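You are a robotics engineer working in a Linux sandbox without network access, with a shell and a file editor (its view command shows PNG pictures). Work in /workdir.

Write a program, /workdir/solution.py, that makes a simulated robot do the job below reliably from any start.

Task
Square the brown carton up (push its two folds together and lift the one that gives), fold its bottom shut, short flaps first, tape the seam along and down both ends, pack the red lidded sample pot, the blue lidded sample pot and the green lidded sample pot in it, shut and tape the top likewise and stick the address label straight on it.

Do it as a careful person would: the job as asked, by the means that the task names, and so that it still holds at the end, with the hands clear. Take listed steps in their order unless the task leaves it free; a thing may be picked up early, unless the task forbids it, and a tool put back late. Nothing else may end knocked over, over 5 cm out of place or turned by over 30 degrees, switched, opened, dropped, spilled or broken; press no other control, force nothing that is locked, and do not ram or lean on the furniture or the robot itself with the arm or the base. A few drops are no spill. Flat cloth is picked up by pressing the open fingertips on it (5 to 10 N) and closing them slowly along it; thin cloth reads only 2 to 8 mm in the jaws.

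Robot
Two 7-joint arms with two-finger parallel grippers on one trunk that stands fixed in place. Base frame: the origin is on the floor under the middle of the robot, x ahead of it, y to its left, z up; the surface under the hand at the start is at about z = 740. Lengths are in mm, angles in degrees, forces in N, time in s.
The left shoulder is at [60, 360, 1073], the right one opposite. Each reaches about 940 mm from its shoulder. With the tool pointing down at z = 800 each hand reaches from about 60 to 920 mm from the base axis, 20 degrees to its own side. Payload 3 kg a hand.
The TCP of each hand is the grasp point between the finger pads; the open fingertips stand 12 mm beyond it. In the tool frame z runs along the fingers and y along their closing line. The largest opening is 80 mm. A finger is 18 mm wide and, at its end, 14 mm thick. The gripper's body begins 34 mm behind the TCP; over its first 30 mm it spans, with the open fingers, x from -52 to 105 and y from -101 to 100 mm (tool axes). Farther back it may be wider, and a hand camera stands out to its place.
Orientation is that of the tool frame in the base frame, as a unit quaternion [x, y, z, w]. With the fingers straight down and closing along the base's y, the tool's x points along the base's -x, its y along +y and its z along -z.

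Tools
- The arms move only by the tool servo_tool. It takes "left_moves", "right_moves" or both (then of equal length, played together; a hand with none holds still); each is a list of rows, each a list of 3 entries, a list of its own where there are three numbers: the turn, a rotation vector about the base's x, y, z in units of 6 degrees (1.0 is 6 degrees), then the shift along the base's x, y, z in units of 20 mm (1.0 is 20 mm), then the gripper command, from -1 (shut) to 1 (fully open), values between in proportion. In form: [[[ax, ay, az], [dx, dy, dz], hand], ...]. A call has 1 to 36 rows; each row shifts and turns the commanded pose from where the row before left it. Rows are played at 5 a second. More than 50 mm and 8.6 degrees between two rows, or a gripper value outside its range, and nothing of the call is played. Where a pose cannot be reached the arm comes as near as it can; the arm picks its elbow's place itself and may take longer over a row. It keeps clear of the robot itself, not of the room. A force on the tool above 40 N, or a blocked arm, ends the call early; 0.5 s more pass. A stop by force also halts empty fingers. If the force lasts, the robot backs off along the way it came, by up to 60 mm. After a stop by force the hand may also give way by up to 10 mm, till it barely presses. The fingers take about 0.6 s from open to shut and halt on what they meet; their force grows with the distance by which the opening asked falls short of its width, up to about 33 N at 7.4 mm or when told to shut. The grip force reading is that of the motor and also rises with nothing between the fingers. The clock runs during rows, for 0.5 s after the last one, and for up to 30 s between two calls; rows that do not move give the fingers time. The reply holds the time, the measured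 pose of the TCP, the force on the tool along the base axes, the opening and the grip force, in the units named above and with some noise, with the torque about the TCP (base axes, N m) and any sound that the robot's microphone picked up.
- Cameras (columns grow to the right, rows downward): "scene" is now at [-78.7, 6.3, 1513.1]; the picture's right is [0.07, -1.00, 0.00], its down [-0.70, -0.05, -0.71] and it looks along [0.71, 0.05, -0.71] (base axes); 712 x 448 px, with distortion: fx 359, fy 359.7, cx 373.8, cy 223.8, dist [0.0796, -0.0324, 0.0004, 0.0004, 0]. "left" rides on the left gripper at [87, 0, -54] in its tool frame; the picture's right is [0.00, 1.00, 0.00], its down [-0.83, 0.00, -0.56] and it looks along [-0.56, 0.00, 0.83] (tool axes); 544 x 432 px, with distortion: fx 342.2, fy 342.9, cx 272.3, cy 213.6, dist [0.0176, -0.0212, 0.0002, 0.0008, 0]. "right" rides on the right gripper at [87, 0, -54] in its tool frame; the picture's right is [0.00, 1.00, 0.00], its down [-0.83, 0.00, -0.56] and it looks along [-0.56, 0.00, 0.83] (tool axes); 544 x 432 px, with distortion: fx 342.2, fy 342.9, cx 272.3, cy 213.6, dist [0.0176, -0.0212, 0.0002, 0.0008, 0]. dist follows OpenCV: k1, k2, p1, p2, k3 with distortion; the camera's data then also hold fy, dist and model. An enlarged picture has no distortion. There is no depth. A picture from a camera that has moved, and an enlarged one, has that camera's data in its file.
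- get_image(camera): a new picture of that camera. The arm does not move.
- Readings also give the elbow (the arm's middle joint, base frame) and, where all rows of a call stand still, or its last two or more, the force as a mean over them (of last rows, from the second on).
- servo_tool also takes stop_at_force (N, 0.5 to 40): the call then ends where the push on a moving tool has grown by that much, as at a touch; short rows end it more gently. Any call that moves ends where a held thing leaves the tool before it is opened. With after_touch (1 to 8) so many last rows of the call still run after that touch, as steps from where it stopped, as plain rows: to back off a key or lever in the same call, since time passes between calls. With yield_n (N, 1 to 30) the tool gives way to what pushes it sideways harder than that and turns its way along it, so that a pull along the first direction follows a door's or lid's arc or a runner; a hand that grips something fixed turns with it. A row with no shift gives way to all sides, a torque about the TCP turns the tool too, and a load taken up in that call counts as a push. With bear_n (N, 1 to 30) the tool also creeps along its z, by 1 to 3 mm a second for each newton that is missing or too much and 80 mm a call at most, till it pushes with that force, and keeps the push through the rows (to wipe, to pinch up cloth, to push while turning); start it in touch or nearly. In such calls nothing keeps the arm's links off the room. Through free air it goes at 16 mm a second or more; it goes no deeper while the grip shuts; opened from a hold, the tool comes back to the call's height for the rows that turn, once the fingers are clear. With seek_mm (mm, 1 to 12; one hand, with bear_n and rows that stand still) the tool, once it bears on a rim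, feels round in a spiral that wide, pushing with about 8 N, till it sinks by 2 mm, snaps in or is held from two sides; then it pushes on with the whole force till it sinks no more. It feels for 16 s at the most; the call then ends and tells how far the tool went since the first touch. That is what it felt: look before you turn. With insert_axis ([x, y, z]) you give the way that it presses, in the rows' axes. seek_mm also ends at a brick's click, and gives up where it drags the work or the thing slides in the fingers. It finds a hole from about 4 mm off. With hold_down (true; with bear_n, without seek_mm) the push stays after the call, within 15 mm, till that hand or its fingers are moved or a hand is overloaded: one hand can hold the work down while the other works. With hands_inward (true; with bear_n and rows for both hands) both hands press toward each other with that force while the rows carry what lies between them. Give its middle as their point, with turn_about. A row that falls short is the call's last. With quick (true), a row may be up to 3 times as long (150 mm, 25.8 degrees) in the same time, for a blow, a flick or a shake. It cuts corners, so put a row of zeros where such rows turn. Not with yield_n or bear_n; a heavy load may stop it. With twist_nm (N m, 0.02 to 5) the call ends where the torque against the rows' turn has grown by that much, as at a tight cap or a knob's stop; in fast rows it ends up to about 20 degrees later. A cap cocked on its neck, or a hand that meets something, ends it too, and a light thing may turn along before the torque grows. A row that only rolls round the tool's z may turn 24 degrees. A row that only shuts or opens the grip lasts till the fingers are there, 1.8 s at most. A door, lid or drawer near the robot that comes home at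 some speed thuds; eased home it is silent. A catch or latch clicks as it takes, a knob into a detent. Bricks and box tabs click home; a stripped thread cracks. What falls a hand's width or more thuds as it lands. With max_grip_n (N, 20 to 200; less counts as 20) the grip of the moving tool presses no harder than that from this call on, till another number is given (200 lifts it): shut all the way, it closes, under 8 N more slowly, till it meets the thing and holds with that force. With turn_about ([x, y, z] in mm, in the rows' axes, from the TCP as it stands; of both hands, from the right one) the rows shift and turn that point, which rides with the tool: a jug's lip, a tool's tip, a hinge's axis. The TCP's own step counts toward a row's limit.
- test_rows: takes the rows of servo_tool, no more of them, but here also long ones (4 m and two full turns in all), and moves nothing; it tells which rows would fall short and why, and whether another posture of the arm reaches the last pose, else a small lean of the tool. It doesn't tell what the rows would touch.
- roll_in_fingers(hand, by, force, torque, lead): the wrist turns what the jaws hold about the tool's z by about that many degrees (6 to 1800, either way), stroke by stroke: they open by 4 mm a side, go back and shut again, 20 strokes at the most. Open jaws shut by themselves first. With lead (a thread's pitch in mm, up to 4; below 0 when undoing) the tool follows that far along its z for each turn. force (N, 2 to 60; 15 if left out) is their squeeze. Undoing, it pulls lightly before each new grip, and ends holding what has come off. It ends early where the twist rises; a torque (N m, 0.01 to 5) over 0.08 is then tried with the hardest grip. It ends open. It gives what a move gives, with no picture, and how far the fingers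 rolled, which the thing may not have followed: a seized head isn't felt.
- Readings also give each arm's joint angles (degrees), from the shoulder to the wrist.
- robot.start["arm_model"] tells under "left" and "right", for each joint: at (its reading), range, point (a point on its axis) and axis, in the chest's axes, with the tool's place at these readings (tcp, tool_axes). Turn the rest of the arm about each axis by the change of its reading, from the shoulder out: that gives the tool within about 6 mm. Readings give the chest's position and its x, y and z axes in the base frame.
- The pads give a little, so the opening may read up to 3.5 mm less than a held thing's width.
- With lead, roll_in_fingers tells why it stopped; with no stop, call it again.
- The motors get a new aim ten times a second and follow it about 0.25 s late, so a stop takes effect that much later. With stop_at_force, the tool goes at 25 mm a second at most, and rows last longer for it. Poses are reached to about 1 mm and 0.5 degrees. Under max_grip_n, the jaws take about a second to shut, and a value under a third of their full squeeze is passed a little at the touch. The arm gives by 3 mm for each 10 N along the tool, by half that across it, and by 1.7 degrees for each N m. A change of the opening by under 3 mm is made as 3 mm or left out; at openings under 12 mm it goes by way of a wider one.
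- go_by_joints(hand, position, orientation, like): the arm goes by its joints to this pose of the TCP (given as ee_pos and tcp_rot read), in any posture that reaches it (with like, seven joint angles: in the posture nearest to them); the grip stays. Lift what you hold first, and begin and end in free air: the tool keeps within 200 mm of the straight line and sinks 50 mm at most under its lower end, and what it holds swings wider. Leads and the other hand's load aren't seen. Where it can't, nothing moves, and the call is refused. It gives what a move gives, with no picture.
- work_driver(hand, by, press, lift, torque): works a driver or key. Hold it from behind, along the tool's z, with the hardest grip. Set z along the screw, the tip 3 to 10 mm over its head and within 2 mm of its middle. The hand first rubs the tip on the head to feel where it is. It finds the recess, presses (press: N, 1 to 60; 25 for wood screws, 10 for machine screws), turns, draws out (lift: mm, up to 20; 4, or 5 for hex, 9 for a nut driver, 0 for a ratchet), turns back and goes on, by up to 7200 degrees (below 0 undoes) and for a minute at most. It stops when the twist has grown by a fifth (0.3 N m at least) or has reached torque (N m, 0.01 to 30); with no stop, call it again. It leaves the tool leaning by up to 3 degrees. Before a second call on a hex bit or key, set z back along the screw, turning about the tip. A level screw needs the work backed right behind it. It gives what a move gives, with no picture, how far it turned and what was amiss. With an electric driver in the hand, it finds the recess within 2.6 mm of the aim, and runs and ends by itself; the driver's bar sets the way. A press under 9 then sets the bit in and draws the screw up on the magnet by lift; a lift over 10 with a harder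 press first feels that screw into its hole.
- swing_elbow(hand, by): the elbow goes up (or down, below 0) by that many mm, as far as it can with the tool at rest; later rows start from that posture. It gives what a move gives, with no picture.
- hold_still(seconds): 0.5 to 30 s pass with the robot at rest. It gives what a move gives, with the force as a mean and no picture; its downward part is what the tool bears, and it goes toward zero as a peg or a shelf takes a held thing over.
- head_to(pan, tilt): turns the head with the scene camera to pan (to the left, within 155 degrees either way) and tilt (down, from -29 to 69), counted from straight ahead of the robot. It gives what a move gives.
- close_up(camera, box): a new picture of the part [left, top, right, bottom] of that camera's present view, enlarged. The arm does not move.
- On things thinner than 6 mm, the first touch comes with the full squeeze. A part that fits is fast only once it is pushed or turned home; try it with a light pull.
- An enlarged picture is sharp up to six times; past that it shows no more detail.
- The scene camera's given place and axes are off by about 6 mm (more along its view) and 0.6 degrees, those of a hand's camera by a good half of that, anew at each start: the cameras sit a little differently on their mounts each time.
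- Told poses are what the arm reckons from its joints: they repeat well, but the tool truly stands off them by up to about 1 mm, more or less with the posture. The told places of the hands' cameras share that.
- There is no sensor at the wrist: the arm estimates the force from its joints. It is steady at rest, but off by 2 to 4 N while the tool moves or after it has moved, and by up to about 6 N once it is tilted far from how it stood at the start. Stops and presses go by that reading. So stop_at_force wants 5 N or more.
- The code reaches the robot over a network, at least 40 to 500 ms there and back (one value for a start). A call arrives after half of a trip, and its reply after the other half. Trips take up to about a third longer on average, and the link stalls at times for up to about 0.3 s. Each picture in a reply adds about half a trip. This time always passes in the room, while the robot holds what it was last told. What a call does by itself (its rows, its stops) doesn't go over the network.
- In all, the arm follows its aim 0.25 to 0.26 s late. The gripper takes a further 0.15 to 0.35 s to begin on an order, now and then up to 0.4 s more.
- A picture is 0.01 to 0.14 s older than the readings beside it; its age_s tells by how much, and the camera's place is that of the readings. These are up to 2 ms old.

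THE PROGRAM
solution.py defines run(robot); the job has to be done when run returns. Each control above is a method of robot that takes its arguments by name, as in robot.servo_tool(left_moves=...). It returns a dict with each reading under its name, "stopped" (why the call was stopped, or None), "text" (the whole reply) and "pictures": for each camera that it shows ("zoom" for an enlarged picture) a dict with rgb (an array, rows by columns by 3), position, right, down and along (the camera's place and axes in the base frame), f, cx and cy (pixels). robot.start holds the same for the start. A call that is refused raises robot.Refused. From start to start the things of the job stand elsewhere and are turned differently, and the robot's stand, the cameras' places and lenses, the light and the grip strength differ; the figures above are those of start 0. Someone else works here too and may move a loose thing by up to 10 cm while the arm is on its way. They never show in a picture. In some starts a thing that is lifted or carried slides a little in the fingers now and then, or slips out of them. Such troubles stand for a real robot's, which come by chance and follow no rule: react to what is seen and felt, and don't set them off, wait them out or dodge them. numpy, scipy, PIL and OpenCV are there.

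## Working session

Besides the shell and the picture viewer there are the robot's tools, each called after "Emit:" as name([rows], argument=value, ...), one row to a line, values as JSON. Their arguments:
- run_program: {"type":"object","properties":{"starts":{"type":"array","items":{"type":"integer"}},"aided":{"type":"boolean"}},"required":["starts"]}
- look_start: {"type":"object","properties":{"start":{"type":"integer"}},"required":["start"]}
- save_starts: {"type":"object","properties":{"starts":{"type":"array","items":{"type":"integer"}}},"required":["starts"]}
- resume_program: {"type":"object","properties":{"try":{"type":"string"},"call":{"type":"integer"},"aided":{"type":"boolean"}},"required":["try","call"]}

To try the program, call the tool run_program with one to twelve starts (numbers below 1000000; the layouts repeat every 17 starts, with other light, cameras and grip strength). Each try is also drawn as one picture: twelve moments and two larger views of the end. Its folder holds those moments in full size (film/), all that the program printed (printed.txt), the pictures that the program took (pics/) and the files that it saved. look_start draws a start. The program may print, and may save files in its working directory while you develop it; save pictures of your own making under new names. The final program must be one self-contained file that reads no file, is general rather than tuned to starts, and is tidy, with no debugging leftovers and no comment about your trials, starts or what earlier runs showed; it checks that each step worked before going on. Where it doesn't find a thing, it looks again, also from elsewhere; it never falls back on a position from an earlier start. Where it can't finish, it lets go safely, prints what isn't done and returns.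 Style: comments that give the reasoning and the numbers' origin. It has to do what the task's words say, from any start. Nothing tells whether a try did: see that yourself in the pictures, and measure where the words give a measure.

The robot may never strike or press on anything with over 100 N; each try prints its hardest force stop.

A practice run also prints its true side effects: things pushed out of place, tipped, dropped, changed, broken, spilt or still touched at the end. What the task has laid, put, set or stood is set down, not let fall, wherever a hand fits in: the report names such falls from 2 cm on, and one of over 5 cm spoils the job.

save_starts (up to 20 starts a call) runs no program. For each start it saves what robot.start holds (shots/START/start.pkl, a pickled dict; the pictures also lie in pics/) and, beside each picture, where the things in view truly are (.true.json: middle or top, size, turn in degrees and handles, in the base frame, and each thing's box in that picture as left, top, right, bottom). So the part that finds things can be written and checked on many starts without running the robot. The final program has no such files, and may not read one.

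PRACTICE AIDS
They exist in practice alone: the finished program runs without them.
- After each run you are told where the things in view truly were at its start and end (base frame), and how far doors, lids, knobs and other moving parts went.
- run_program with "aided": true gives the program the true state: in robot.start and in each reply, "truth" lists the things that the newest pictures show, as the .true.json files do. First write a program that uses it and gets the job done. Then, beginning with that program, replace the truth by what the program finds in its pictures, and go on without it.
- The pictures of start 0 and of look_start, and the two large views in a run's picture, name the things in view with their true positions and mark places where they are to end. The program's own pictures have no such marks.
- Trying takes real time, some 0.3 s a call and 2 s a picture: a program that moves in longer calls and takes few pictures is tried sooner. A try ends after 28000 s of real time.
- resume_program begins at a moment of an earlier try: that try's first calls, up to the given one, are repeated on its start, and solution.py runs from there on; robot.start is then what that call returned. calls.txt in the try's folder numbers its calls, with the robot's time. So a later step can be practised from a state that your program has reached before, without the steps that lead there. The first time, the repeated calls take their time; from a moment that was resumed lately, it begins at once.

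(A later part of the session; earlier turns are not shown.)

```bash
cd /workdir && sed -n 1,430p src/c_job.py
```

```text
# --------------------------------------------------------------------------------------------- job

PARK = {'left': Pose(vec(560, 380, 1080), DOWN, 80.0), 'right': Pose(vec(560, -330, 1080), DOWN, 80.0)}

# Postures (joint angles): at rest with the elbow up, and the left arm with its elbow out to the side.
AT_REST = (0, -8, 0, 127, 0, 62, 0)
ELBOW_OUT = (-70, 65, 68, 130, -115, 35, -10)

# Where the work is done, ahead of the robot: near enough for the gun to reach round the far end, and so
# near the table's edge that the hands stay clear of the leaflet behind and can get low at the near end.
SQUARING_X, STATION_X, FINAL_X = 575.0, 605.0, 660.0

# Places (x, y) in the carton, then heading and tilt of the pot as it is set down and the lean of the
# fingers on it: chosen so that the wide gripper clears the walls, the open flaps and the earlier pots.
POT_SLOTS = {'red': (42, -38, -17.5, -22, 20), 'blue': (51, 17, 33, -20.5, 16), 'green': (-48, 0, -28, 17, 19)}
CARTON_FLOOR = TABLE + 7.5

# The gun is held near its centre of mass, 58 mm ahead of the middle of its handle.
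GUN_GRIP = 58.0
ROLLER = vec(234.8 - GUN_GRIP, -33.1, 2.5)        # from there, in the gun's axes

# The leaflet shows the label beside the middle of the top; this far aside, it ends 5 mm inside the edge.
LABEL_ASIDE = 30.0

ALL_SHUT = dict.fromkeys(FLAPS, SHUT)


def view_pose(target, heading, tilt, distance):
    """The pose whose camera looks at the target along a heading, tilt degrees off the vertical. The part
    of the picture that the fingers leave free is centred 27 degrees off the tool's axis."""
    R = rot(Z, heading) @ rot(Y, 27 - tilt) @ DOWN
    return Pose(target - R @ (CAMERA_AT + distance * vec(-sind(27), 0, cosd(27))), R, 80.0)


class Job:
    """Every step starts from what was last seen and ends with a check, so a failed one can be done again."""

    def __init__(self, robot):
        self.arms = Arms(robot)
        self.eyes = Eyes(self.arms)
        self.carton = self.expected = self.board = self.feeder = None
        self.loose = {}             # the gun and the pots that are not packed yet, by name
        self.station = None         # where the squared carton is worked on
        self.release = None         # how to put down what the hands carry just now

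    def plan(self):
        return [('find the things', self.survey),
                ('square the carton', self.square),
                ('stand the carton bottom up', self.stand_up),
                ('fold the short bottom flaps', self.fold_bottom_ends),
                ('turn the seam toward the robot', self.turn_lengthwise),
                ('shut and tape the bottom', self.seal),
                ('turn the carton over', self.turn_over),
                ('open the top flaps', self.splay),
                ('pack the pots', self.pack),
                ('fold the short top flaps', self.fold_top_ends),
                ('shut and tape the top', self.seal),
                ('lay the label on', self.lay_label),
                ('press the label down', self.press_label),
                ('push the carton back from the edge', self.push_back)]

    def attempt(self, step, tries=3):
        for left in reversed(range(tries)):
            try:
                return step()
            except (Failed, self.arms.robot.Refused) as trouble:
                self.let_go()
                require(left, trouble)
                print(f'Trying again: {trouble}.')
                if self.station:
                    self.look(self.expected, flaps=FLAPS)

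    def let_go(self):
        """Puts down what is carried and takes both hands clear."""
        release, self.release = self.release, None
        if release:
            release()
        self.park()

    # ---- getting about and looking

    def park(self, *hands):
        """Takes hands up and out to their own sides, and only there turns them back."""
        arms, hands = self.arms, hands or tuple(SIDE)
        paths = {}
        for hand in hands:
            p = arms.aim[hand].p
            up = vec(min(p[0], 720), p[1] + 30 * SIDE[hand], max(p[2], 1050))
            out = vec(PARK[hand].p[0], (up[1] + PARK[hand].p[1]) / 2, max(up[2], 1080))
            paths[hand] = [Pose(up), Pose(out), PARK[hand]]
        try:
            arms.move(**paths)
        except OutOfReach:      # the hands are up by now, but a wrist has wound itself up
            for hand in hands:
                arms.go_by_joints(hand, PARK[hand], AT_REST)
        for hand in hands:
            arms.unwind(hand, 30)

    def look(self, expected, hands=tuple(SIDE), flaps=()):
        """Finds the carton, either as expected or still as it was, and the named flaps at any angle."""
        eyes, target, views = self.eyes, expected.middle(), []
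        self.expected = expected
        for heading, tilt in ((55, 40), (105, 38), (75, 50)):
            self.arms.move(**{hand: view_pose(target, -heading * SIDE[hand], tilt, 410) for hand in hands})
            views += eyes.take(hands, None if views else target)
            if len(views) < 3:      # one hand has to look from two sides to tell a shift from a shear
                continue
            guesses = [expected, self.carton]
            if expected.rests_on == 'side':     # the folds may have sprung back to any angle
                guesses += [replace(expected, shear=shear) for shear in (8.0, 16.0, 25.0, 45.0, 57.0, 70.0)]
            carton = eyes.find(guesses, views) or eyes.find(guesses, views, 144, 48)
            if carton:
                if carton.rests_on in CREASE_Z:
                    carton = replace(carton, **{name: flap_angle(carton, name, views) for name in flaps})
                (self.carton,), _ = eyes.refine([carton], views, learn=len(hands) == 2)
                for hand in hands if len(hands) == 2 else ():
                    self.arms.unwind(hand, 90)
                return self.carton
        raise Failed('the carton is not to be seen')

    def others(self, thing):
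        return [solid for other in (self.carton, *self.loose.values()) if other.name != thing.name
                for solid in other.solids()]

    def seek(self, thing, hand):
        """Finds a thing that is not where it was: it may have been moved by 100 mm, or have dropped."""
        target = thing.frame(BOARD_TOP + 30).origin
        self.park(hand)
        for heading, tilt in ((0, 15), (60, 25), (-40, 25)):
            self.arms.move(**{hand: view_pose(target, -heading * SIDE[hand], tilt, 400)})
            seen = self.eyes.find([thing], self.eyes.take([hand], target, 300), 168, 48, self.others(thing))
            if seen:
                foot = BOARD_TOP if self.board.bears(seen) else TABLE
                return seen if isinstance(seen, Feeder) else replace(seen, foot=foot)
        raise Failed(f'the {thing.name} is not to be seen')

    def approach(self, hand, thing, poses, posture=None):
        """Takes the hand along poses(thing) and looks from each, since someone may move the thing while
        the arm is on its way. It is measured from all but the last, which is too near to show it whole.
        If a posture is given, the arm takes it up in the free air over the last pose."""
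        for _ in range(4):
            *far, _ = poses(thing)
            for stage in range(len(far)):
                self.arms.move(**{hand: poses(thing)[stage]})
                seen = self.eyes.find([thing], self.eyes.take([hand]), fixed=self.others(thing))
                if not seen:
                    break
                thing = seen
            else:
                last = poses(thing)[-1]
                if posture:
                    self.arms.go_by_joints(hand, shifted(last, 140 * Z), posture)
                self.arms.move(**{hand: last}, step=25)
                if self.eyes.still_there(thing, self.eyes.take([hand]), self.others(thing)):
                    return thing
            thing = self.seek(thing, hand)
        raise Failed(f'the {thing.name} does not stay in its place')

    def pick(self, name, grip_of, width, lift):
        """Lifts the gun or a pot with the right hand, again if it slips out. Returns the grip's pose."""
        arms = self.arms
        for _ in range(4):
            thing = self.loose[name] = self.approach(
                'right', self.loose[name], lambda thing: [shifted(grip_of(thing), up * Z) for up in (130, 38)])
            grip = grip_of(thing)
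            if not arms.move(right=grip, step=5, stop_at_force=15, may_stop=True):
                arms.move(right=Pose(gap=0))
                if abs(arms.gap('right') - width) < 3:
                    arms.move(right=Pose(grip.p + lift * Z), step=20, may_stop=True)
                    if abs(arms.gap('right') - width) < 3:
                        return grip
            print(f'Trying again: the {name} is not in the hand.')
            arms.move(right=Pose(gap=grip.gap))
            arms.move(right=Pose(grip.p + lift * Z))
        raise Failed(f'the {name} cannot be picked up')

    def put_back(self, grip, lift):
        """Sets what the right hand carries down where it was taken, by touch."""
        arms, held = self.arms, grip._replace(gap=None)
        self.release = None
        if arms.gap('right') > 10:      # else it has slipped out on the way
            arms.move(right=[shifted(held, lift * Z), shifted(held, 30 * Z)])
            arms.move(right=shifted(held, -5 * Z), step=4, stop_at_force=6, may_stop=True)
            arms.move(right=Pose(gap=grip.gap))
            arms.move(right=shifted(grip, 150 * Z), step=20)

    def top_frame(self):
        """Level with the upper long creases, x ahead and y to the left along the carton's sides."""
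        carton = self.carton
        return Frame((carton.x, carton.y, CREASE_Z[carton.rests_on]), nearest(carton.yaw, 0, 90))

    def survey(self):
        """Finds everything on the table. Fitting the large things to views from many sides also tells how
        the cameras sit on their mounts, which the small things and all later looks depend on."""
        arms, eyes = self.arms, self.eyes
        table, reach = vec(700, 0, TABLE + 20), (204, 564)

        def everywhere(guess, views):
            seen = eyes.find([guess], views, reach, 54)
            require(seen, f'the {guess.name} is not to be seen')
            return seen

        arms.call('head_to', pan=0, tilt=45)
        self.park()
        if self.carton:     # a second try: from elsewhere
            arms.move(**{hand: view_pose(table + side * 280 * Y, -30 * side, 25, 420) for hand, side in SIDE.items()})
        self.carton = Carton(*table[:2], -90, 'side', FLAT)
        overview = eyes.take(SIDE, table, 480)
        large = [search(guess, overview, reach, 54)[0] for guess in (self.carton, Board(*table[:2]), Feeder(*table[:2]))]
        large, _ = eyes.refine(large, overview, blurs=(8, 8, 6, 6, 4, 4, 3, 3))
        middle, views = large[0].middle(), list(overview)
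        middle[:2] = np.clip(middle[:2], (550, -150), (780, 200))
        for heading, tilt, distance, aside in ((0, 27, 330, 150), (50, 40, 420, 0), (95, 35, 380, 0)):
            arms.move(**{hand: view_pose(middle + side * aside * Y, -heading * side, tilt, distance)
                         for hand, side in SIDE.items()})
            views += eyes.take(SIDE)
        views += eyes.take((), middle)
        blurs = (8, 6, 5, 4, 3, 3, 2, 2, 1.5, 1.5, 1, 1, 1)
        large, shares = eyes.refine(large, views, blurs=blurs)
        for thing, share in zip(large, shares):
            require(share > 0.25, f'the {thing.name} is not to be seen')
        (self.carton, self.board, self.feeder), _ = eyes.refine(large, views, blurs=blurs, learn=True)
        for guess in (Gun(*table[:2]), *(Pot(*table[:2], colour=colour) for colour in POT_SLOTS)):
            self.loose[guess.name] = everywhere(guess, overview)
        # The station leaves the open flaps room beside the board. If that puts it far to the left, the
        # carton is turned toward the right shoulder, so that the gun still reaches its far end.
        y = self.board_edge() + 190
        self.station = Thing(STATION_X, y, -np.clip((y + 30) / 10, 0, 12))
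        self.expected = self.carton

    def board_edge(self):
        """The y of the board's left edge, beside the place of work."""
        board = self.board
        return board.y + 115 / cosd(board.yaw) + (SQUARING_X - board.x) * np.tan(np.radians(board.yaw))

    # ---- squaring

    def square(self):
        if self.carton.shear < 25:
            self.slide_flat()
            self.push_folds()
            require(self.carton.shear > 25, 'the carton stayed flat')
        if self.carton.shear < 70:
            self.overfold()
            require(self.carton.shear > 70, 'the carton sprang back')

    def slide_flat(self):
        """Drags the flat carton straight, with just a finger's room between its right fold and the board."""
        arms, start = self.arms, self.carton
        goal = replace(start, x=SQUARING_X, y=self.board_edge() + 29 + FLAT_RIGHT, yaw=-90.0, shear=FLAT)

        def press(side, part, height):
            # The two layers are 7 and 8 mm thick under the hands, so a height of 4 presses with about 8 N.
            x, y, yaw = (getattr(start, name) * (1 - part) + getattr(goal, name) * part for name in ('x', 'y', 'yaw'))
            along = -60 if side > 0 else 200
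            return Frame((x, y, TABLE), yaw).tips((along, 0, height + (side < 0)), down(side * X), 0)

        arms.both(press, [(0, 200), (0, 25)])
        arms.both(press, [(0, 4)], step=5)
        require(self.eyes.still_there(start, self.eyes.take(SIDE, start.middle())), 'the carton was moved')
        arms.both(press, [(1, 4)], step=8, turn=2)
        arms.both(press, [(1, 40), (1, 250)])
        require(self.look(goal).apart(goal) < 15, 'the carton did not slide to its place')

    def push_folds(self):
        """Pushes the two folds together and lifts the right one, which gives, along its arc. The left fold
        lies on the table; it follows to the right, which keeps the rising wall's hands off the feeder."""
        arms, frame = self.arms, self.carton.frame()
        near, gap, first, top = -28, 16, max(self.carton.shear, FLAT), 84

        def slide(angle):
            return np.interp(angle, [max(first, 20), 55, top], [0, 36, 50])

        def force(angle):
            # Only friction lifts the fold: it needs a hard push at first and less as the walls gain leverage.
            return np.interp(angle, [6, 11, 20, 32, 47], [33, 28, 20, 13, 5])

        def squeeze(angle):
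            return force(angle) / 2.4 + slack       # the arms give by about 2.4 N a millimetre

        def left(angle, off=0.0, up=0.0):
            lean = np.interp(angle, [45, top], [0, 28])
            # The fingertips stay 3 mm clear of the table as they slide: in touch with it they can jam.
            rise = 2 * FINGER * sind(lean)
            x = FLAT_LEFT + squeeze(angle) + slide(angle) - CARD * sind(angle) + rise / np.tan(np.radians(angle))
            z = np.interp(angle, [11, 25], [2, 3]) + rise
            return frame.tips((x - off, near, z + up), rot(Y, -lean) @ down(-X), gap, x=-FINGER)

        def right(angle, off=0.0, up=0.0):
            x = FLAT_RIGHT - squeeze(angle) + slide(angle) + WIDTH * (cosd(angle) - 1) + CARD * sind(angle)
            # The tips meet the fold just under its crease, 8.4 mm up: pushed lower down, it stays shut.
            z = 5.5 + WIDTH * (sind(angle) - sind(FLAT))
            return frame.tips((x + off, near, z + up), down(-X), gap, x=FINGER)

        def push():
            return (arms.force('right') - arms.force('left')) @ frame.R[:, 0] / 2

        def sweep(angles, loose=False):
            ways = [(a, (squeeze(a) + 3) * loose) for a in angles]
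            arms.move(left=[left(*way) for way in ways], right=[right(*way) for way in ways])

        slack = -force(first) / 2.4 - 6
        arms.move(left=[left(first, 0, 250), left(first, 0, 20)], right=[right(first, 0, 250), right(first, 0, 20)])
        arms.move(left=left(first), right=right(first), step=5)
        self.release = lambda: sweep(steps(arms.reached('right', right, first, top), first, 3), loose=True)
        free, slack = push(), -3.0
        for _ in range(3):
            arms.move(left=left(first), right=right(first), step=3)
            missing = force(first) - (push() - free)
            if missing < 1.5:
                break
            slack += min(missing / 2.4, 4)
        self.expected = replace(self.carton, y=self.carton.y - 20, shear=12.0)
        sweep([a for a in np.r_[steps(FLAT, 11, 0.7), steps(11, 41, 2.5)[1:]] if a > first])
        require(push() - free < 17, 'the carton stayed flat')
        self.expected = replace(self.carton, y=self.carton.y - 46, shear=34.0)
        sweep(steps(41, top, 3)[1:])
        self.release = None
        # The stiff folds spring back to about a third of the way; the right hand lets them down gently.
        arms.move(right=[right(a, slide(top) - slide(a) + (top - a) * 0.15) for a in steps(top - 4, 34, 4)])
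        arms.move(left=left(top, 2, 15), right=right(34, 50, 25), step=10)
        arms.move(left=left(top, 2, 250), right=right(34, 50, 180))
        self.look(self.expected)

    def overfold(self):
        """Folds the carton well past square, so that it springs back to square. The right hand holds its
        raised corner between both fingers and presses it down, so the carton shears instead of tipping."""
        arms, frame, rest = self.arms, self.carton.frame(), self.carton.shear
        firm_at, top = 85, 136
        travel = max(0, self.carton.y - self.board_edge() - 154)      # to the right, for room to fold over

        def slide(angle):
            return np.interp(angle, [rest, max(66, rest + 5)], [0, travel]) - LENGTH / 2

        def backstop(angle, off=0.0, up=0.0):
            lean = np.interp(angle, [40, 72], [0, 35])
            z = np.interp(angle, [40, 72], [4, 16]) + 2 * FINGER * sind(lean)
            x = slide(angle) + (z - CARD) / np.tan(np.radians(angle)) - CARD / sind(angle) + 1.5
            x -= off + 1.2 * max(0, angle - 87)
            return frame.tips((x, -28, z + up), rot(Y, -lean) @ down(-X), 16, x=-FINGER)

        def corner(angle, press, off=0.0):
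            # One fingertip lies on the upper wall and the other 25 mm down the side wall.
            tilt = np.degrees(np.arcsin((CARD + 25 * sind(angle) + CARD * cosd(angle)) / 80))
            x = LENGTH + WIDTH * cosd(angle) + CARD * sind(angle)
            z = CARD + WIDTH * sind(angle) - CARD * cosd(angle)
            x -= min(25 * cosd(angle), 25 * sind(angle) * np.tan(np.radians(tilt))) + 4
            z -= 25 * sind(angle) + press
            return frame.tips((x + slide(angle) + off, 0, z), rot(Y, tilt) @ down(-Y), 80, y=-40)

        def press(angle):
            return np.interp(angle, [94, 108, 125], [depth, 0.7 * depth, 3])

        def let_back():
            # The folds spring back by about 50 degrees from wherever they were bent to.
            reached = arms.reached('right', lambda angle: corner(angle, 0), rest, top)
            back = max(rest, reached - 46)
            arms.move(right=[corner(a, 0, slide(reached) - slide(a)) for a in steps(reached, back, 3.5)])
            arms.nudge('right', frame.R @ vec(15, 0, 30), step=8)
            arms.nudge('right', frame.R @ vec(65, 0, 100))

        arms.move(left=backstop(rest, 12, 250), right=corner(rest, -150, 12))
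        arms.move(left=backstop(rest, 12, 40), right=corner(rest, -40, 12))
        arms.move(left=backstop(rest, 12), right=corner(rest, -3, 12), step=12)
        self.expected = replace(self.carton, y=self.carton.y - travel + 6, shear=80.0)
        self.release = let_back
        free, depth = arms.force('right')[2], 5.0
        angles = steps(rest, firm_at, 3)
        arms.move(left=[backstop(a) for a in angles],
                  right=[corner(a, np.interp(a, [60, firm_at], [-4, 0])) for a in angles])
        for _ in range(3):      # 22 N on top gives the table enough grip once the left hand has to leave
            arms.move(right=corner(firm_at, depth), step=1.5)
            missing = 22 - (arms.force('right')[2] - free)
            if missing < 2.5:
                break
            depth += min(missing / 2.6, 5)
        angles = steps(firm_at, 100, 1.5)
        arms.move(left=[backstop(a) for a in angles], right=[corner(a, press(a)) for a in angles])
        arms.move(left=[backstop(100, 25, 10), backstop(100, 50, 260)], step=20)
        arms.move(right=[corner(a, press(a)) for a in steps(100, top, 2)])
        self.release = None
        let_back()
        self.look(self.expected)

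    # ---- turning the carton about

    def tumble(self, start, goal, half, offset, pitch, lift, sag=0.0):
        """Clamps the carton between both hands and sets it down a quarter turn forward. Start and goal are
        (x, y, z, yaw) of its middle; the fingertips press half mm from there, at offset (x, z)."""
        arms = self.arms

        def clamp(side, part, out, up=0.0, across=0.0):
            x, y, _, yaw = vec(*start) * (1 - part) + vec(*goal) * part
            z = np.interp(part, [0, .15, .4, .7, 1], [start[2], start[2] + 50, lift, lift, goal[2] + 25])
            pitched = rot(Y, np.interp(part, [.08, .92], [0, 90]))
            at = pitched @ vec(offset[0], 0, offset[1]) + vec(0, side * (half + out) + across, up)
            R = pitched @ rot(Y, pitch) @ leaning(side, 50, -side * Y)
            return Frame((x, y, z), yaw).tips(at, R, 50, x=FINGER)

        def set_down():
            drop = max(arms.aim['left'].p[2] - TABLE - 60, 0)
            arms.move(**{hand: shifted(arms.aim[hand], -drop * Z) for hand in SIDE}, stop_at_force=8, may_stop=True)
            arms.move(**{hand: shifted(arms.aim[hand], side * 25 * Y) for hand, side in SIDE.items()}, step=8)

        arms.both(clamp, [(0, 70, 170, sag), (0, 35, 60, sag)])
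        arms.both(clamp, [(0, 15, 0, sag)], step=20)
        arms.both(clamp, [(0, -4)], step=4)         # about 8 N a side
        self.release = set_down
        arms.both(clamp, [(part, -4) for part in steps(0, 1, 1 / 24)[1:]])
        arms.both(clamp, [(1, -4, -25), (1, 10, -25)], step=5)
        self.release = None
        arms.both(clamp, [(1, 20, 40), (1, 70, 160)])

    def stand_up(self):
        carton, station = self.carton, self.station
        if carton.rests_on == 'side':
            self.expected = Carton(station.x, station.y, 90.0, 'flaps')
            # What is left of the shear has moved the upper walls aside; the clamp pushes them back.
            self.tumble((carton.x, carton.y, TABLE + WIDTH / 2 + CARD, carton.yaw + 90),
                        (station.x, station.y, TABLE + FLAP + LONG_CREASE, 0),
                        LENGTH / 2 + CARD, (0, 20), -45, 905, sag=-90 / np.tan(np.radians(carton.shear)))
            require(self.look(self.expected).rests_on == 'flaps', 'the carton did not stand up')

    def turn_lengthwise(self):
        """Turns the carton on the table by a standing long flap."""
        arms, station = self.arms, self.station
        start = vec(self.carton.x, self.carton.y, nearest(self.carton.yaw - 90, 45, 180))
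        goal = vec(station.x, station.y, station.yaw + 90)
```

```bash
cd /workdir && sed -n 430,842p src/c_job.py
```

```text
        def hold(part, gap, up=0.0):
            x, y, yaw = start * (1 - part) + goal * part
            return Frame((x, y, CREASE_Z['flaps']), yaw).tips((-HALF_W, 0, 45 + up), down(Y), gap)

        self.expected = replace(self.carton, x=station.x, y=station.y, yaw=station.yaw,
                                shear=self.carton.shear, far=SHUT, near=SHUT, left=0.0, right=0.0)
        self.park('left')
        arms.move(right=[hold(0, 40, 110), hold(0, 40, 40)])
        arms.move(right=hold(0, 40), step=15)
        self.release = lambda: arms.move(right=Pose(gap=40))
        arms.move(right=Pose(gap=0))
        arms.move(right=[hold(part, 0) for part in steps(0, 1, 0.05)])
        self.release = None
        arms.move(right=Pose(gap=40))
        arms.move(right=hold(1, 40, 90), step=20)
        require(self.look(self.expected).apart(station) < 20, 'the carton did not turn')

    def turn_over(self):
        station, half = self.station, WIDTH / 2 + CARD
        end_z = TABLE + LENGTH / 2 + CARD
        if self.carton.rests_on == 'flaps':
            carton = self.carton
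            self.expected = Carton(station.x + 45, station.y, 0.0, 'end', **ALL_SHUT)
            self.tumble((carton.x, carton.y, CREASE_Z['flaps'] - LONG_CREASE, carton.yaw),
                        (station.x + 45, station.y, end_z, 0), half, (0, 0), -45, 925)
            self.look(self.expected)
        if self.carton.rests_on == 'end':
            carton = self.carton
            self.expected = Carton(station.x, station.y, station.yaw, 'bottom')
            self.tumble((carton.x, carton.y, end_z, carton.yaw),
                        (station.x, station.y, CREASE_Z['bottom'] - LONG_CREASE, station.yaw), half, (-30, 35), -55, 925)
            self.look(self.expected)
        require(self.carton.rests_on == 'bottom', 'the carton did not turn over')

    # ---- flaps

    def fold_bottom_ends(self):
        """Folds both short flaps in and on into the empty carton, so far that they spring back to level.
        The carton stands crosswise: each hand pushes with its inner finger."""
        arms, frame = self.arms, self.top_frame()
        crease = SHORT_CREASE - LONG_CREASE

        def pose(side, inward, z):
            return frame.tips((-8, side * (HALF_L - inward), crease + z), DOWN, 80)

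        arms.both(pose, [(-110, 140), (-75, 45)])
        arms.both(pose, [(41 * sind(a) - 55, 41 * cosd(a) + 1) for a in steps(0, 88, 8)])
        arms.both(pose, [(-14, -22), (-24, -41), (-38, -42)], step=5)
        arms.both(pose, [(-24, -41), (-14, -22), (-16, 10), (-25, 95)], step=12)
        arms.both(pose, [(-70, 150)])
        carton = self.look(replace(self.carton, far=SHUT, near=SHUT), flaps=('far', 'near'))
        require(min(carton.far, carton.near) > 70, 'a short flap stayed up')
        self.carton = replace(carton, far=SHUT, near=SHUT)

    @staticmethod
    def end_pose(frame, side, length, z, gap, lean):
        """The left hand at the far end or the right one at the near end, its inner pad at that length."""
        return frame.tips((side * (length + gap / 2), 0, z), leaning(side, lean, -side * Y), gap)

    def splay(self):
        """Bends all four top flaps far outward, so that they stay out of the gripper's way. Opposite flaps
        are pushed together, which keeps the light carton in its place."""
        arms, frame = self.arms, self.top_frame()
        crease = SHORT_CREASE - LONG_CREASE

        def long(side, angle, off=0.0, up=0.0):
            y = HALF_W + 52 * sind(angle) - CARD / 2 * cosd(angle)
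            z = 52 * cosd(angle) + CARD / 2 * sind(angle)
            corner = np.interp(angle, [125, 155], [-FINGER, FINGER])
            return frame.tips((0, side * (y + off), z + up), leaning(side, 50, -side * Y), 50, x=corner)

        def short(side, length, z):
            return self.end_pose(frame, side, length, z + FINGER * sind(20), 44, 20)

        self.expected = replace(self.carton, far=-54.0, near=-54.0, left=-64.0, right=-64.0)
        arms.both(long, [(0, 60, 110), (0, 20, 70), (0, -18, 30)])
        arms.both(long, [(0, -20, 0)], step=10)
        arms.both(long, steps(0, 126, 6))
        arms.both(long, list(steps(120, 40, 10)) + [(30, 30, 50)])
        arms.both(short, [(93, 150), (93, 85)])
        arms.both(short, [(93, 36)], step=12)
        arms.both(short, [(HALF_L + 38 * sind(a) - CARD / 2 * cosd(a), crease + 38 * cosd(a) + CARD / 2 * sind(a))
                          for a in steps(0, 90, 9)])
        arms.both(short, [(139, -16)], step=5)
        arms.both(short, [(139, 0), (130, 35), (115, 130)], step=15)
        self.park()
        carton = self.look(self.expected, flaps=FLAPS)
        require(max(getattr(carton, name) for name in FLAPS) < -40, 'a top flap stayed up')

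    def fold_top_ends(self):
        """Brings the short flaps up by their rims and folds them in, as deep as the pots allow."""
        arms, frame = self.arms, self.top_frame()
        crease, start = SHORT_CREASE - LONG_CREASE, min(self.carton.far, self.carton.near, 0)

        def pose(side, length, z, lean=12):
            # The jaws open as the flap folds, which keeps the two grippers' bodies apart.
            gap = np.clip(2 * (102 - length), 0, 80)
            return self.end_pose(frame, side, length + THICK, z + FINGER * sind(lean), gap, lean)

        def rim(side, angle, off=0.0, up=0.0):
            return pose(side, HALF_L - FLAP * sind(angle) + 3 + off, crease + FLAP * cosd(angle) - 15 + up,
                        np.interp(angle, [-50, 0], [28, 15]))

        self.expected = replace(self.carton, far=69.0, near=69.0)
        arms.move(**{hand: shifted(rim(side, start, -20, 130), side * 130 * Y) for hand, side in SIDE.items()})
        arms.both(rim, [(start, -10, 90), (start, 8, 35)])
        arms.both(rim, [(start, 8)], step=15)
        arms.both(rim, steps(start, 0, 5))
        arms.both(pose, [(HALF_L - 40 * sind(a), crease + np.interp(a, [0, 45], [54, 40]) * cosd(a) + 1)
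                         for a in steps(0, 88, 6)])
        arms.both(pose, [(62, crease - 27)], step=5)
        arms.both(pose, [(62, 10), (62, 110)], step=12)
        self.park()
        carton = self.look(self.expected, flaps=('far', 'near'))
        require(min(carton.far, carton.near) > 50, 'a short flap stayed up')

    def long_flap(self, side, angle, along, off=0.0, up=0.0):
        """The pose that holds a long flap at an angle. A flap that leans out is pushed by its rim. From
        upright on, the fingertips roll on one spot of its face, since sliding would drag the carton."""
        lean = np.interp(angle, [-25, 20, 70], [0, 40, 50])
        on_rim = np.interp(angle, [-20, 0], [1, 0])
        corner = np.interp(angle + lean, [85, 95], [-FINGER, FINGER])
        reach = np.interp(angle, [-20, 0, 20], [FLAP, 56, 51 - corner])
        y = HALF_W - reach * sind(angle) + CARD / 2 * cosd(angle)
        z = reach * cosd(angle) + CARD / 2 * sind(angle) - 15 * on_rim
        return self.top_frame().tips((along, side * (y + off), z + up), leaning(side, lean, side * Y), 36, x=corner)

    def shut_together(self):
        """Folds both long flaps at once near the far end, where a short flap lies under the fingers."""
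        arms, start = self.arms, min(self.carton.left, self.carton.right)

        def pose(side, angle, off=0.0, up=0.0):
            return self.long_flap(side, angle, 62, off, up)

        arms.both(pose, [(start, 70, 130), (start, 30, 30)])
        arms.both(pose, [(start, 15 * cosd(start), 15 * sind(start))], step=15)
        arms.both(pose, steps(start, SHUT, 5))
        arms.move(right=pose(-1, SHUT, 0, -5), left=pose(1, SHUT), step=5)
        return 62

    def shut_in_turn(self):
        """The short top flaps spring half open: the right hand keeps both down till the left flap covers them."""
        arms, frame, left = self.arms, self.top_frame(), self.carton.left

        def keep(z, y=-48):
            return frame.tips((0, y, z + SHORT_CREASE - LONG_CREASE + CARD / 2), leaning(-1, 12, -Y), 80, x=FINGER)

        def flap(side, angle, off=0.0, up=0.0):
            return self.long_flap(side, angle, -30 if side > 0 else 62, off, up)

        arms.move(left=flap(1, left, 50, 190), right=keep(200, -130))
        arms.move(left=flap(1, left, 10, 40), right=keep(60))
        arms.move(left=flap(1, left, 10), right=keep(-4), step=6)
        arms.move(left=[flap(1, a) for a in steps(left, SHUT, 5)] + [flap(1, SHUT, 0, -6)])
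        arms.move(right=[keep(30, -58), keep(120, -110)], step=20)
        carton = self.look(replace(self.carton, far=SHUT, near=SHUT, left=SHUT), ['right'], ['right'])
        arms.move(right=[flap(-1, carton.right, 30, 150), flap(-1, carton.right, 10, 50)])
        arms.move(right=flap(-1, carton.right, 10), step=15)
        arms.move(right=[flap(-1, a) for a in steps(carton.right, SHUT, 5)] + [flap(-1, SHUT, 0, -5)])
        return -30

    def hold_seam(self, along):
        """The left hand leaves its flap and takes over both at the near end, which frees the right hand."""
        arms = self.arms

        def pose(y, z, gap):
            return self.top_frame().tips((-70, y, z + CARD / 2), rot(Y, -30) @ DOWN, gap, x=FINGER)

        arms.move(left=[self.long_flap(1, a, along) for a in (70, 50, 30)] + [self.long_flap(1, 20, along, 40, 70)])
        self.look(replace(self.carton, **{**ALL_SHUT, 'left': 40.0}), ['left'], ['left'])
        arms.move(left=[shifted(pose(150, 190, 80), 30 * X), pose(35, 110, 80)])
        arms.move(left=pose(35, 58, 80), step=20)
        arms.move(left=[pose(5, 38, 80), pose(0, 22, 60), pose(0, 5, 50), pose(0, -8, 50)], step=6)
        arms.move(right=self.long_flap(-1, SHUT, 62, 40, 60), step=15)
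        arms.nudge('right', vec(-30, -80, 80))
        carton = self.look(replace(self.carton, **ALL_SHUT), ['right'], ['left', 'right'])
        require(min(carton.left, carton.right) > 70, 'a long flap stayed open')

    def hold_side(self):
        """The left hand moves out of the gun's way, onto the left flap beside the tape."""
        arms, frame, start = self.arms, self.top_frame(), self.arms.aim['left']

        def pose(off, z):
            return frame.tips((0, 52 + off, z + CARD / 2), leaning(1, 45, Y), 80, x=FINGER)

        arms.move(left=shifted(start, 40 * Z), step=10)
        arms.move(left=[shifted(start, vec(0, 160, 80)), pose(70, 50), pose(0, 12)])
        arms.move(left=pose(0, -8), step=6)

    # ---- tape

    def seal(self):
        self.hold_seam(self.shut_in_turn() if self.carton.right < -20 else self.shut_together())
        self.tape()
        carton = self.look(replace(self.carton, **ALL_SHUT), flaps=('left', 'right'))
        require(min(carton.left, carton.right) > 70, 'the tape does not hold the flaps')
        self.carton = replace(carton, **ALL_SHUT)

    def tape(self):
        """Fetches the gun, tapes the seam while the left hand holds the carton, and puts the gun back."""
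        arms, frame = self.arms, self.top_frame()

        def grip_of(gun):
            rest = gun.frame(gun.foot + HANDLE_HEIGHT - 2)
            return Pose(rest.point(GUN_GRIP, 0, 0), rest.R @ DOWN, 44)

        def pose(x, z, lean):
            """The roller's axle at x and z from the middle of the seam, the handle leaning toward the robot."""
            gun = frame.R @ rot(-Y, lean) @ np.column_stack([-Z, X, -Y])
            return held.correct(Pose(frame.point(x, 0, z + CARD / 2) - gun @ ROLLER, gun @ DOWN))

        def return_gun():
            # The left hand holds on till the gun is down, in case the tape still joins it to the carton.
            x, y, z = arms.aim['right'].p
            arms.move(right=[Pose(vec(x, y, max(z, aside.p[2]))), Pose(vec(min(x, 620), y - 130, aside.p[2]))])
            self.put_back(held.correct(grip), 250)
            arms.nudge('left', vec(0, 20, 40), step=15)
            self.park()

        hold = arms.aim['left']
        self.park('right')
        grip = self.pick('tape gun', grip_of, 21.8, 170)
        held = Held(0, 0, 0, self.loose['tape gun'], grip)
        aside = shifted(pose(115, 40, -10), -130 * Y)
        self.release = return_gun
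        arms.move(right=[Pose(vec(650, grip.p[1] + 60, aside.p[2])), aside])
        # Upright beside the carton, it shows the scene camera whether it has slid in the fingers.
        seen = self.eyes.in_hand(replace(held, hand=aside), self.eyes.take((), aside.p, 260))
        require(seen, 'the tape gun sits badly in the hand')
        held = seen
        arms.move(left=hold, right=pose(115, 40, -10))
        arms.nudge('left', -np.clip((16 - arms.force('left')[2]) / 2.1, 0, 4) * Z)
        require(arms.force('left')[2] > 10, 'the left hand does not hold the carton against the pull of the tape')
        whole = self.lay_strip(pose, 0, self.hold_side) or self.lay_strip(pose, 2)
        self.release = None
        return_gun()
        require(whole, 'the tape does not run from wall to wall in one piece')

    def lay_strip(self, pose, harder, halfway=lambda: None):
        """Rolls one strip up the far wall, along the seam and down the near wall, and pulls it off there.
        Returns whether it was heard to run off the roll (a rip every 30 mm) on all three and to part only then.

        The roller touches a wall with its axle at x = 116 and the top at z = 12.5. Across the gun, wrist and
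        jaws give by about 1.5 mm a newton, along it by 0.5, so these figures press the tape on with about 7 N.
        The roller turns about 8 mm short of the walls' middle, where the tails of the other seam begin."""
        arms, tail = self.arms, -42

        def roll(*points, step=5):
            arms.sounds.clear()
            arms.move(right=[pose(*point) for point in points], step=step, turn=4)
            return set(arms.sounds)

        for x in (106 - harder, 102 - harder, 98 - harder):
            roll((126, 30, -15), (126, tail, -15), step=20)
            free = arms.torque('right')[1]
            heard = [roll((x, tail, -15), (x, -12, -15), (125, -8, -15))]
            if 'rip' in heard[0]:
                break
        require('rip' in heard[0], 'the tape does not take on the far wall')
        # The jaws cannot force the roller over an edge, so it goes round through the air and draws the tape
        # after it. Held back at the far edge it would twist the wrist by -0.8 N m, against +0.4 on the top.
        heard.append(roll((124, 10, -15), (113, 19, -15), (101, 19, -15), (99, 9, -15), (85, 9, -15)))
        require(arms.torque('right')[1] > free - 0.2, 'the tape gun is caught at the far edge')
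        heard[1] |= roll((30, 9, -10))
        halfway()
        heard[1] |= roll((-50, 9, 0), (-90, 9, 0), (-100, 10, 0))
        # The roller lays no tape if the gun stands more than about 38 degrees off square to the wall.
        heard[1] |= roll((-112, 13, 0), (-122, 6, 20), (-124, -10, 62), (-112, -10, 64))
        heard.append(roll((-108 + harder, -20, 64), (-107 + harder, tail, 64)))
        roll((-130, tail, 50), (-150, -10, 20), (-140, 50, 0), (-110, 70, 0), step=10)
        return all(sounds == {'rip'} for sounds in heard)

    # ---- pots

    def pack(self):
        self.park()
        for colour in POT_SLOTS:
            if f'{colour} pot' in self.loose:
                self.pack_pot(colour)
        self.park('right')
        carton = self.look(self.carton)
        views = self.eyes.take(SIDE)
        for colour in POT_SLOTS:
            pot = Pot(carton.x, carton.y, colour=colour, foot=CARTON_FLOOR)
            require(self.eyes.find([pot], views, 90, fixed=carton.solids()), f'the {colour} pot is not in the carton')

    def pack_pot(self, colour):
        """Takes a pot by its lid with leaning fingers and lowers it in tilted, till its foot is 7 mm over the
        floor: the gripper is too wide to go deeper into the carton."""
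        arms, frame, name = self.arms, self.top_frame(), f'{colour} pot'
        x, y, heading, tilt, lean = POT_SLOTS[colour]
        height, drop, carry = POT_HEIGHT + TIP - 10.5, 7, 980        # the tips reach 10.5 mm down the lid
        R = leaning(1, lean, -Y)

        def grip_of(pot):
            """Turned as little as lets the open fingers down beside the pot without touching other things."""
            at = pot.frame(pot.foot + height).origin
            tips = np.array(list(product((-13, 0, 13), (-47, -30, 30, 47), [TIP])))
            turns = sorted(range(-75, 76, 15), key=abs)
            blocked = [hidden(at + tips @ (rot(Z, turn) @ R).T, at + 9999 * Z, self.others(pot)).sum() for turn in turns]
            return Pose(at, rot(Z, turns[np.argmin(blocked)]) @ R, 58)

        arms.move(right=Pose(vec(*grip_of(self.loose[name]).p[:2], carry + 20), R))
        grip = self.pick(name, grip_of, 47, carry - BOARD_TOP - height)
        self.release = lambda: (arms.move(right=Pose(vec(*arms.aim['right'].p[:2], carry))), self.put_back(grip, 190))
        tilted = rot(Z, heading) @ rot(Y, tilt)
        foot = vec(x, y, drop + POT_RADIUS * abs(sind(tilt)))
        foot += rot(Z, heading) @ X * np.sign(tilt) * POT_RADIUS * (1 - cosd(tilt))
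        at = frame.point(*(foot + tilted @ Z * height)) + (CARTON_FLOOR - frame.origin[2]) * Z
        arms.move(right=[Pose(vec(*at[:2], carry), frame.R @ rot(Z, heading) @ R), Pose(R=frame.R @ tilted @ R)])
        arms.move(right=Pose(at + 25 * Z), step=20)
        arms.move(right=Pose(at), step=5)
        self.release = None
        arms.move(right=Pose(gap=60))
        del self.loose[name]
        arms.move(right=Pose(vec(*at[:2], carry + 10)), step=20)

    # ---- label

    def dab(self, x, y, z):
        """The right hand's shut fingertips over the top, leaning away from the left hand."""
        return self.top_frame().tips((x, y, z + CARD / 2), rot(Z, 40) @ leaning(-1, 30, -Y), 0, x=FINGER)

    def lay_label(self):
        """Pinches the label's free end, peels it up and lays it along the top, far end first. The right
        hand pins that end down, so that the label stays behind when the left one lets go."""
        arms, top = self.arms, self.top_frame()

        def pinch(frame, x, y, z, gap, dip=42):
            """Places the tip of the lower finger, which takes 14 mm of the 30 that jut out of the feeder.
            With less dip, the wrist cannot bend up far enough."""
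            return frame.tips((x - LABEL_LENGTH / 2 + 14, y, z), rot(Y, dip - 90) @ down(Y), gap, y=-gap / 2)

        def poses(feeder):
            frame = feeder.frame(FEEDER_TOP)
            return [view_pose(frame.origin, feeder.yaw, 12, 300), view_pose(frame.origin, feeder.yaw, 12, 190),
                    pinch(frame, -60, 0, 6, 50)]

        def lay(x, z, gap=0):
            return held.correct(pinch(top, x, LABEL_ASIDE, z, gap, 45))

        def back_on_feeder():
            arms.nudge('left', 100 * Z)
            arms.move(left=[pinch(feeder, 10, 0, 170, 0), pinch(feeder, 0, 0, 20, 0)], step=20)
            arms.move(left=[pinch(feeder, 0, 0, 10, 30)] * 3 + [pinch(feeder, -60, 0, 20, 30)], step=10)

        self.park()
        self.feeder = self.approach('left', self.feeder, poses, ELBOW_OUT)
        feeder = self.feeder.frame(FEEDER_TOP)
        arms.move(left=[pinch(feeder, -30, 0, -15, 34), pinch(feeder, -3, 0, -15, 34)], step=10)
        # The lower finger rises almost straight up as the jaws shut; on its own slant it would shove the feeder.
        arms.move(left=[pinch(feeder, 4 - 7 * part, 0, 11 - 26 * part, 34 * part) for part in steps(1, 0, 0.125)[1:]])
        arms.move(left=Pose(gap=0))
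        self.release = back_on_feeder
        arms.move(left=pinch(feeder, 6, 0, 35, 0), step=5)
        arms.move(left=pinch(feeder, 10, 0, 170, 0), step=15)
        # In the fingers it points along them and droops by about 7 degrees.
        held = Held(0, 0, 0, self.feeder.label(), pinch(feeder, 0, 0, 0, 0, -7))
        arms.go_by_joints('left', lay(8, 150), ELBOW_OUT)
        for heading, tilt in ((150, 35), (120, 45)):
            arms.move(left=lay(8, 120), right=view_pose(top.point(-10, LABEL_ASIDE, 80), heading, tilt, 260), step=25)
            seen = self.eyes.in_hand(replace(held, hand=arms.aim['left']), self.eyes.take(['right']))
            if seen:
                break
        require(seen, 'the label is not in the hand')
        held = seen
        arms.move(left=lay(8, 70), right=self.dab(80, -110, 120), step=15)
        self.release = None
        arms.move(left=[lay(8, 36), lay(4, 25), lay(1, 19)], step=5)
        arms.move(right=self.dab(38, 12, 25), step=25)
        arms.move(right=self.dab(38, 12, -4), step=5)       # about 9 N
        arms.move(left=[lay(-3, 16, 10)] * 3 + [lay(-19, 18, 10), lay(-33, 26, 10)], step=4)
        arms.move(left=lay(-60, 90, 10), step=20)

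    def press_label(self):
        """Dabs the label down from end to end, since wiping would drag the carton, and measures how it lies."""
        arms = self.arms
        self.park('left')
        arms.move(right=self.dab(38, 12, 12), step=8)
        arms.move(right=[self.dab(x, LABEL_ASIDE, z) for x in (38, 12, -12, -38) for z in (12, -4, -4, -4, 12)], step=6)
        arms.move(right=self.dab(0, -60, 100))
        carton = self.look(self.carton)
        guess = Label(carton.x, carton.y, carton.yaw, CREASE_Z['bottom'] + CARD / 2)
        label = self.eyes.find([guess], self.eyes.take(SIDE), 60, 30)
        require(label, 'the label is not on the carton')
        print(f'The label lies {abs(label.yaw - carton.yaw):.0f} degrees off the line of the carton.')

    def push_back(self):
        """The carton's near end juts over the table's edge; two fingers on its top slide it back."""
        arms, top, by = self.arms, self.top_frame(), FINAL_X - self.carton.x

        def pose(x, z):
            return shifted(top.tips((0, 0, z + CARD / 2), DOWN, 80), x * X)

        self.park('left')
        arms.move(right=[pose(0, 100), pose(0, 15)])
        arms.move(right=[pose(0, -3), pose(by, -3), pose(by, 15)], step=6)
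        self.park()
        require(self.look(replace(self.carton, x=FINAL_X)).x > FINAL_X - 20, 'the carton did not slide')
        self.park()


def run(robot):
    job = Job(robot)
    plan = job.plan()
    for index, (_, step) in enumerate(plan):
        try:
            job.attempt(step)
        except (Failed, robot.Refused) as trouble:
            print(f'Stopped, as {trouble}. Not done: {"; ".join(name for name, _ in plan[index:])}.')
            return
    print('Done.')
```

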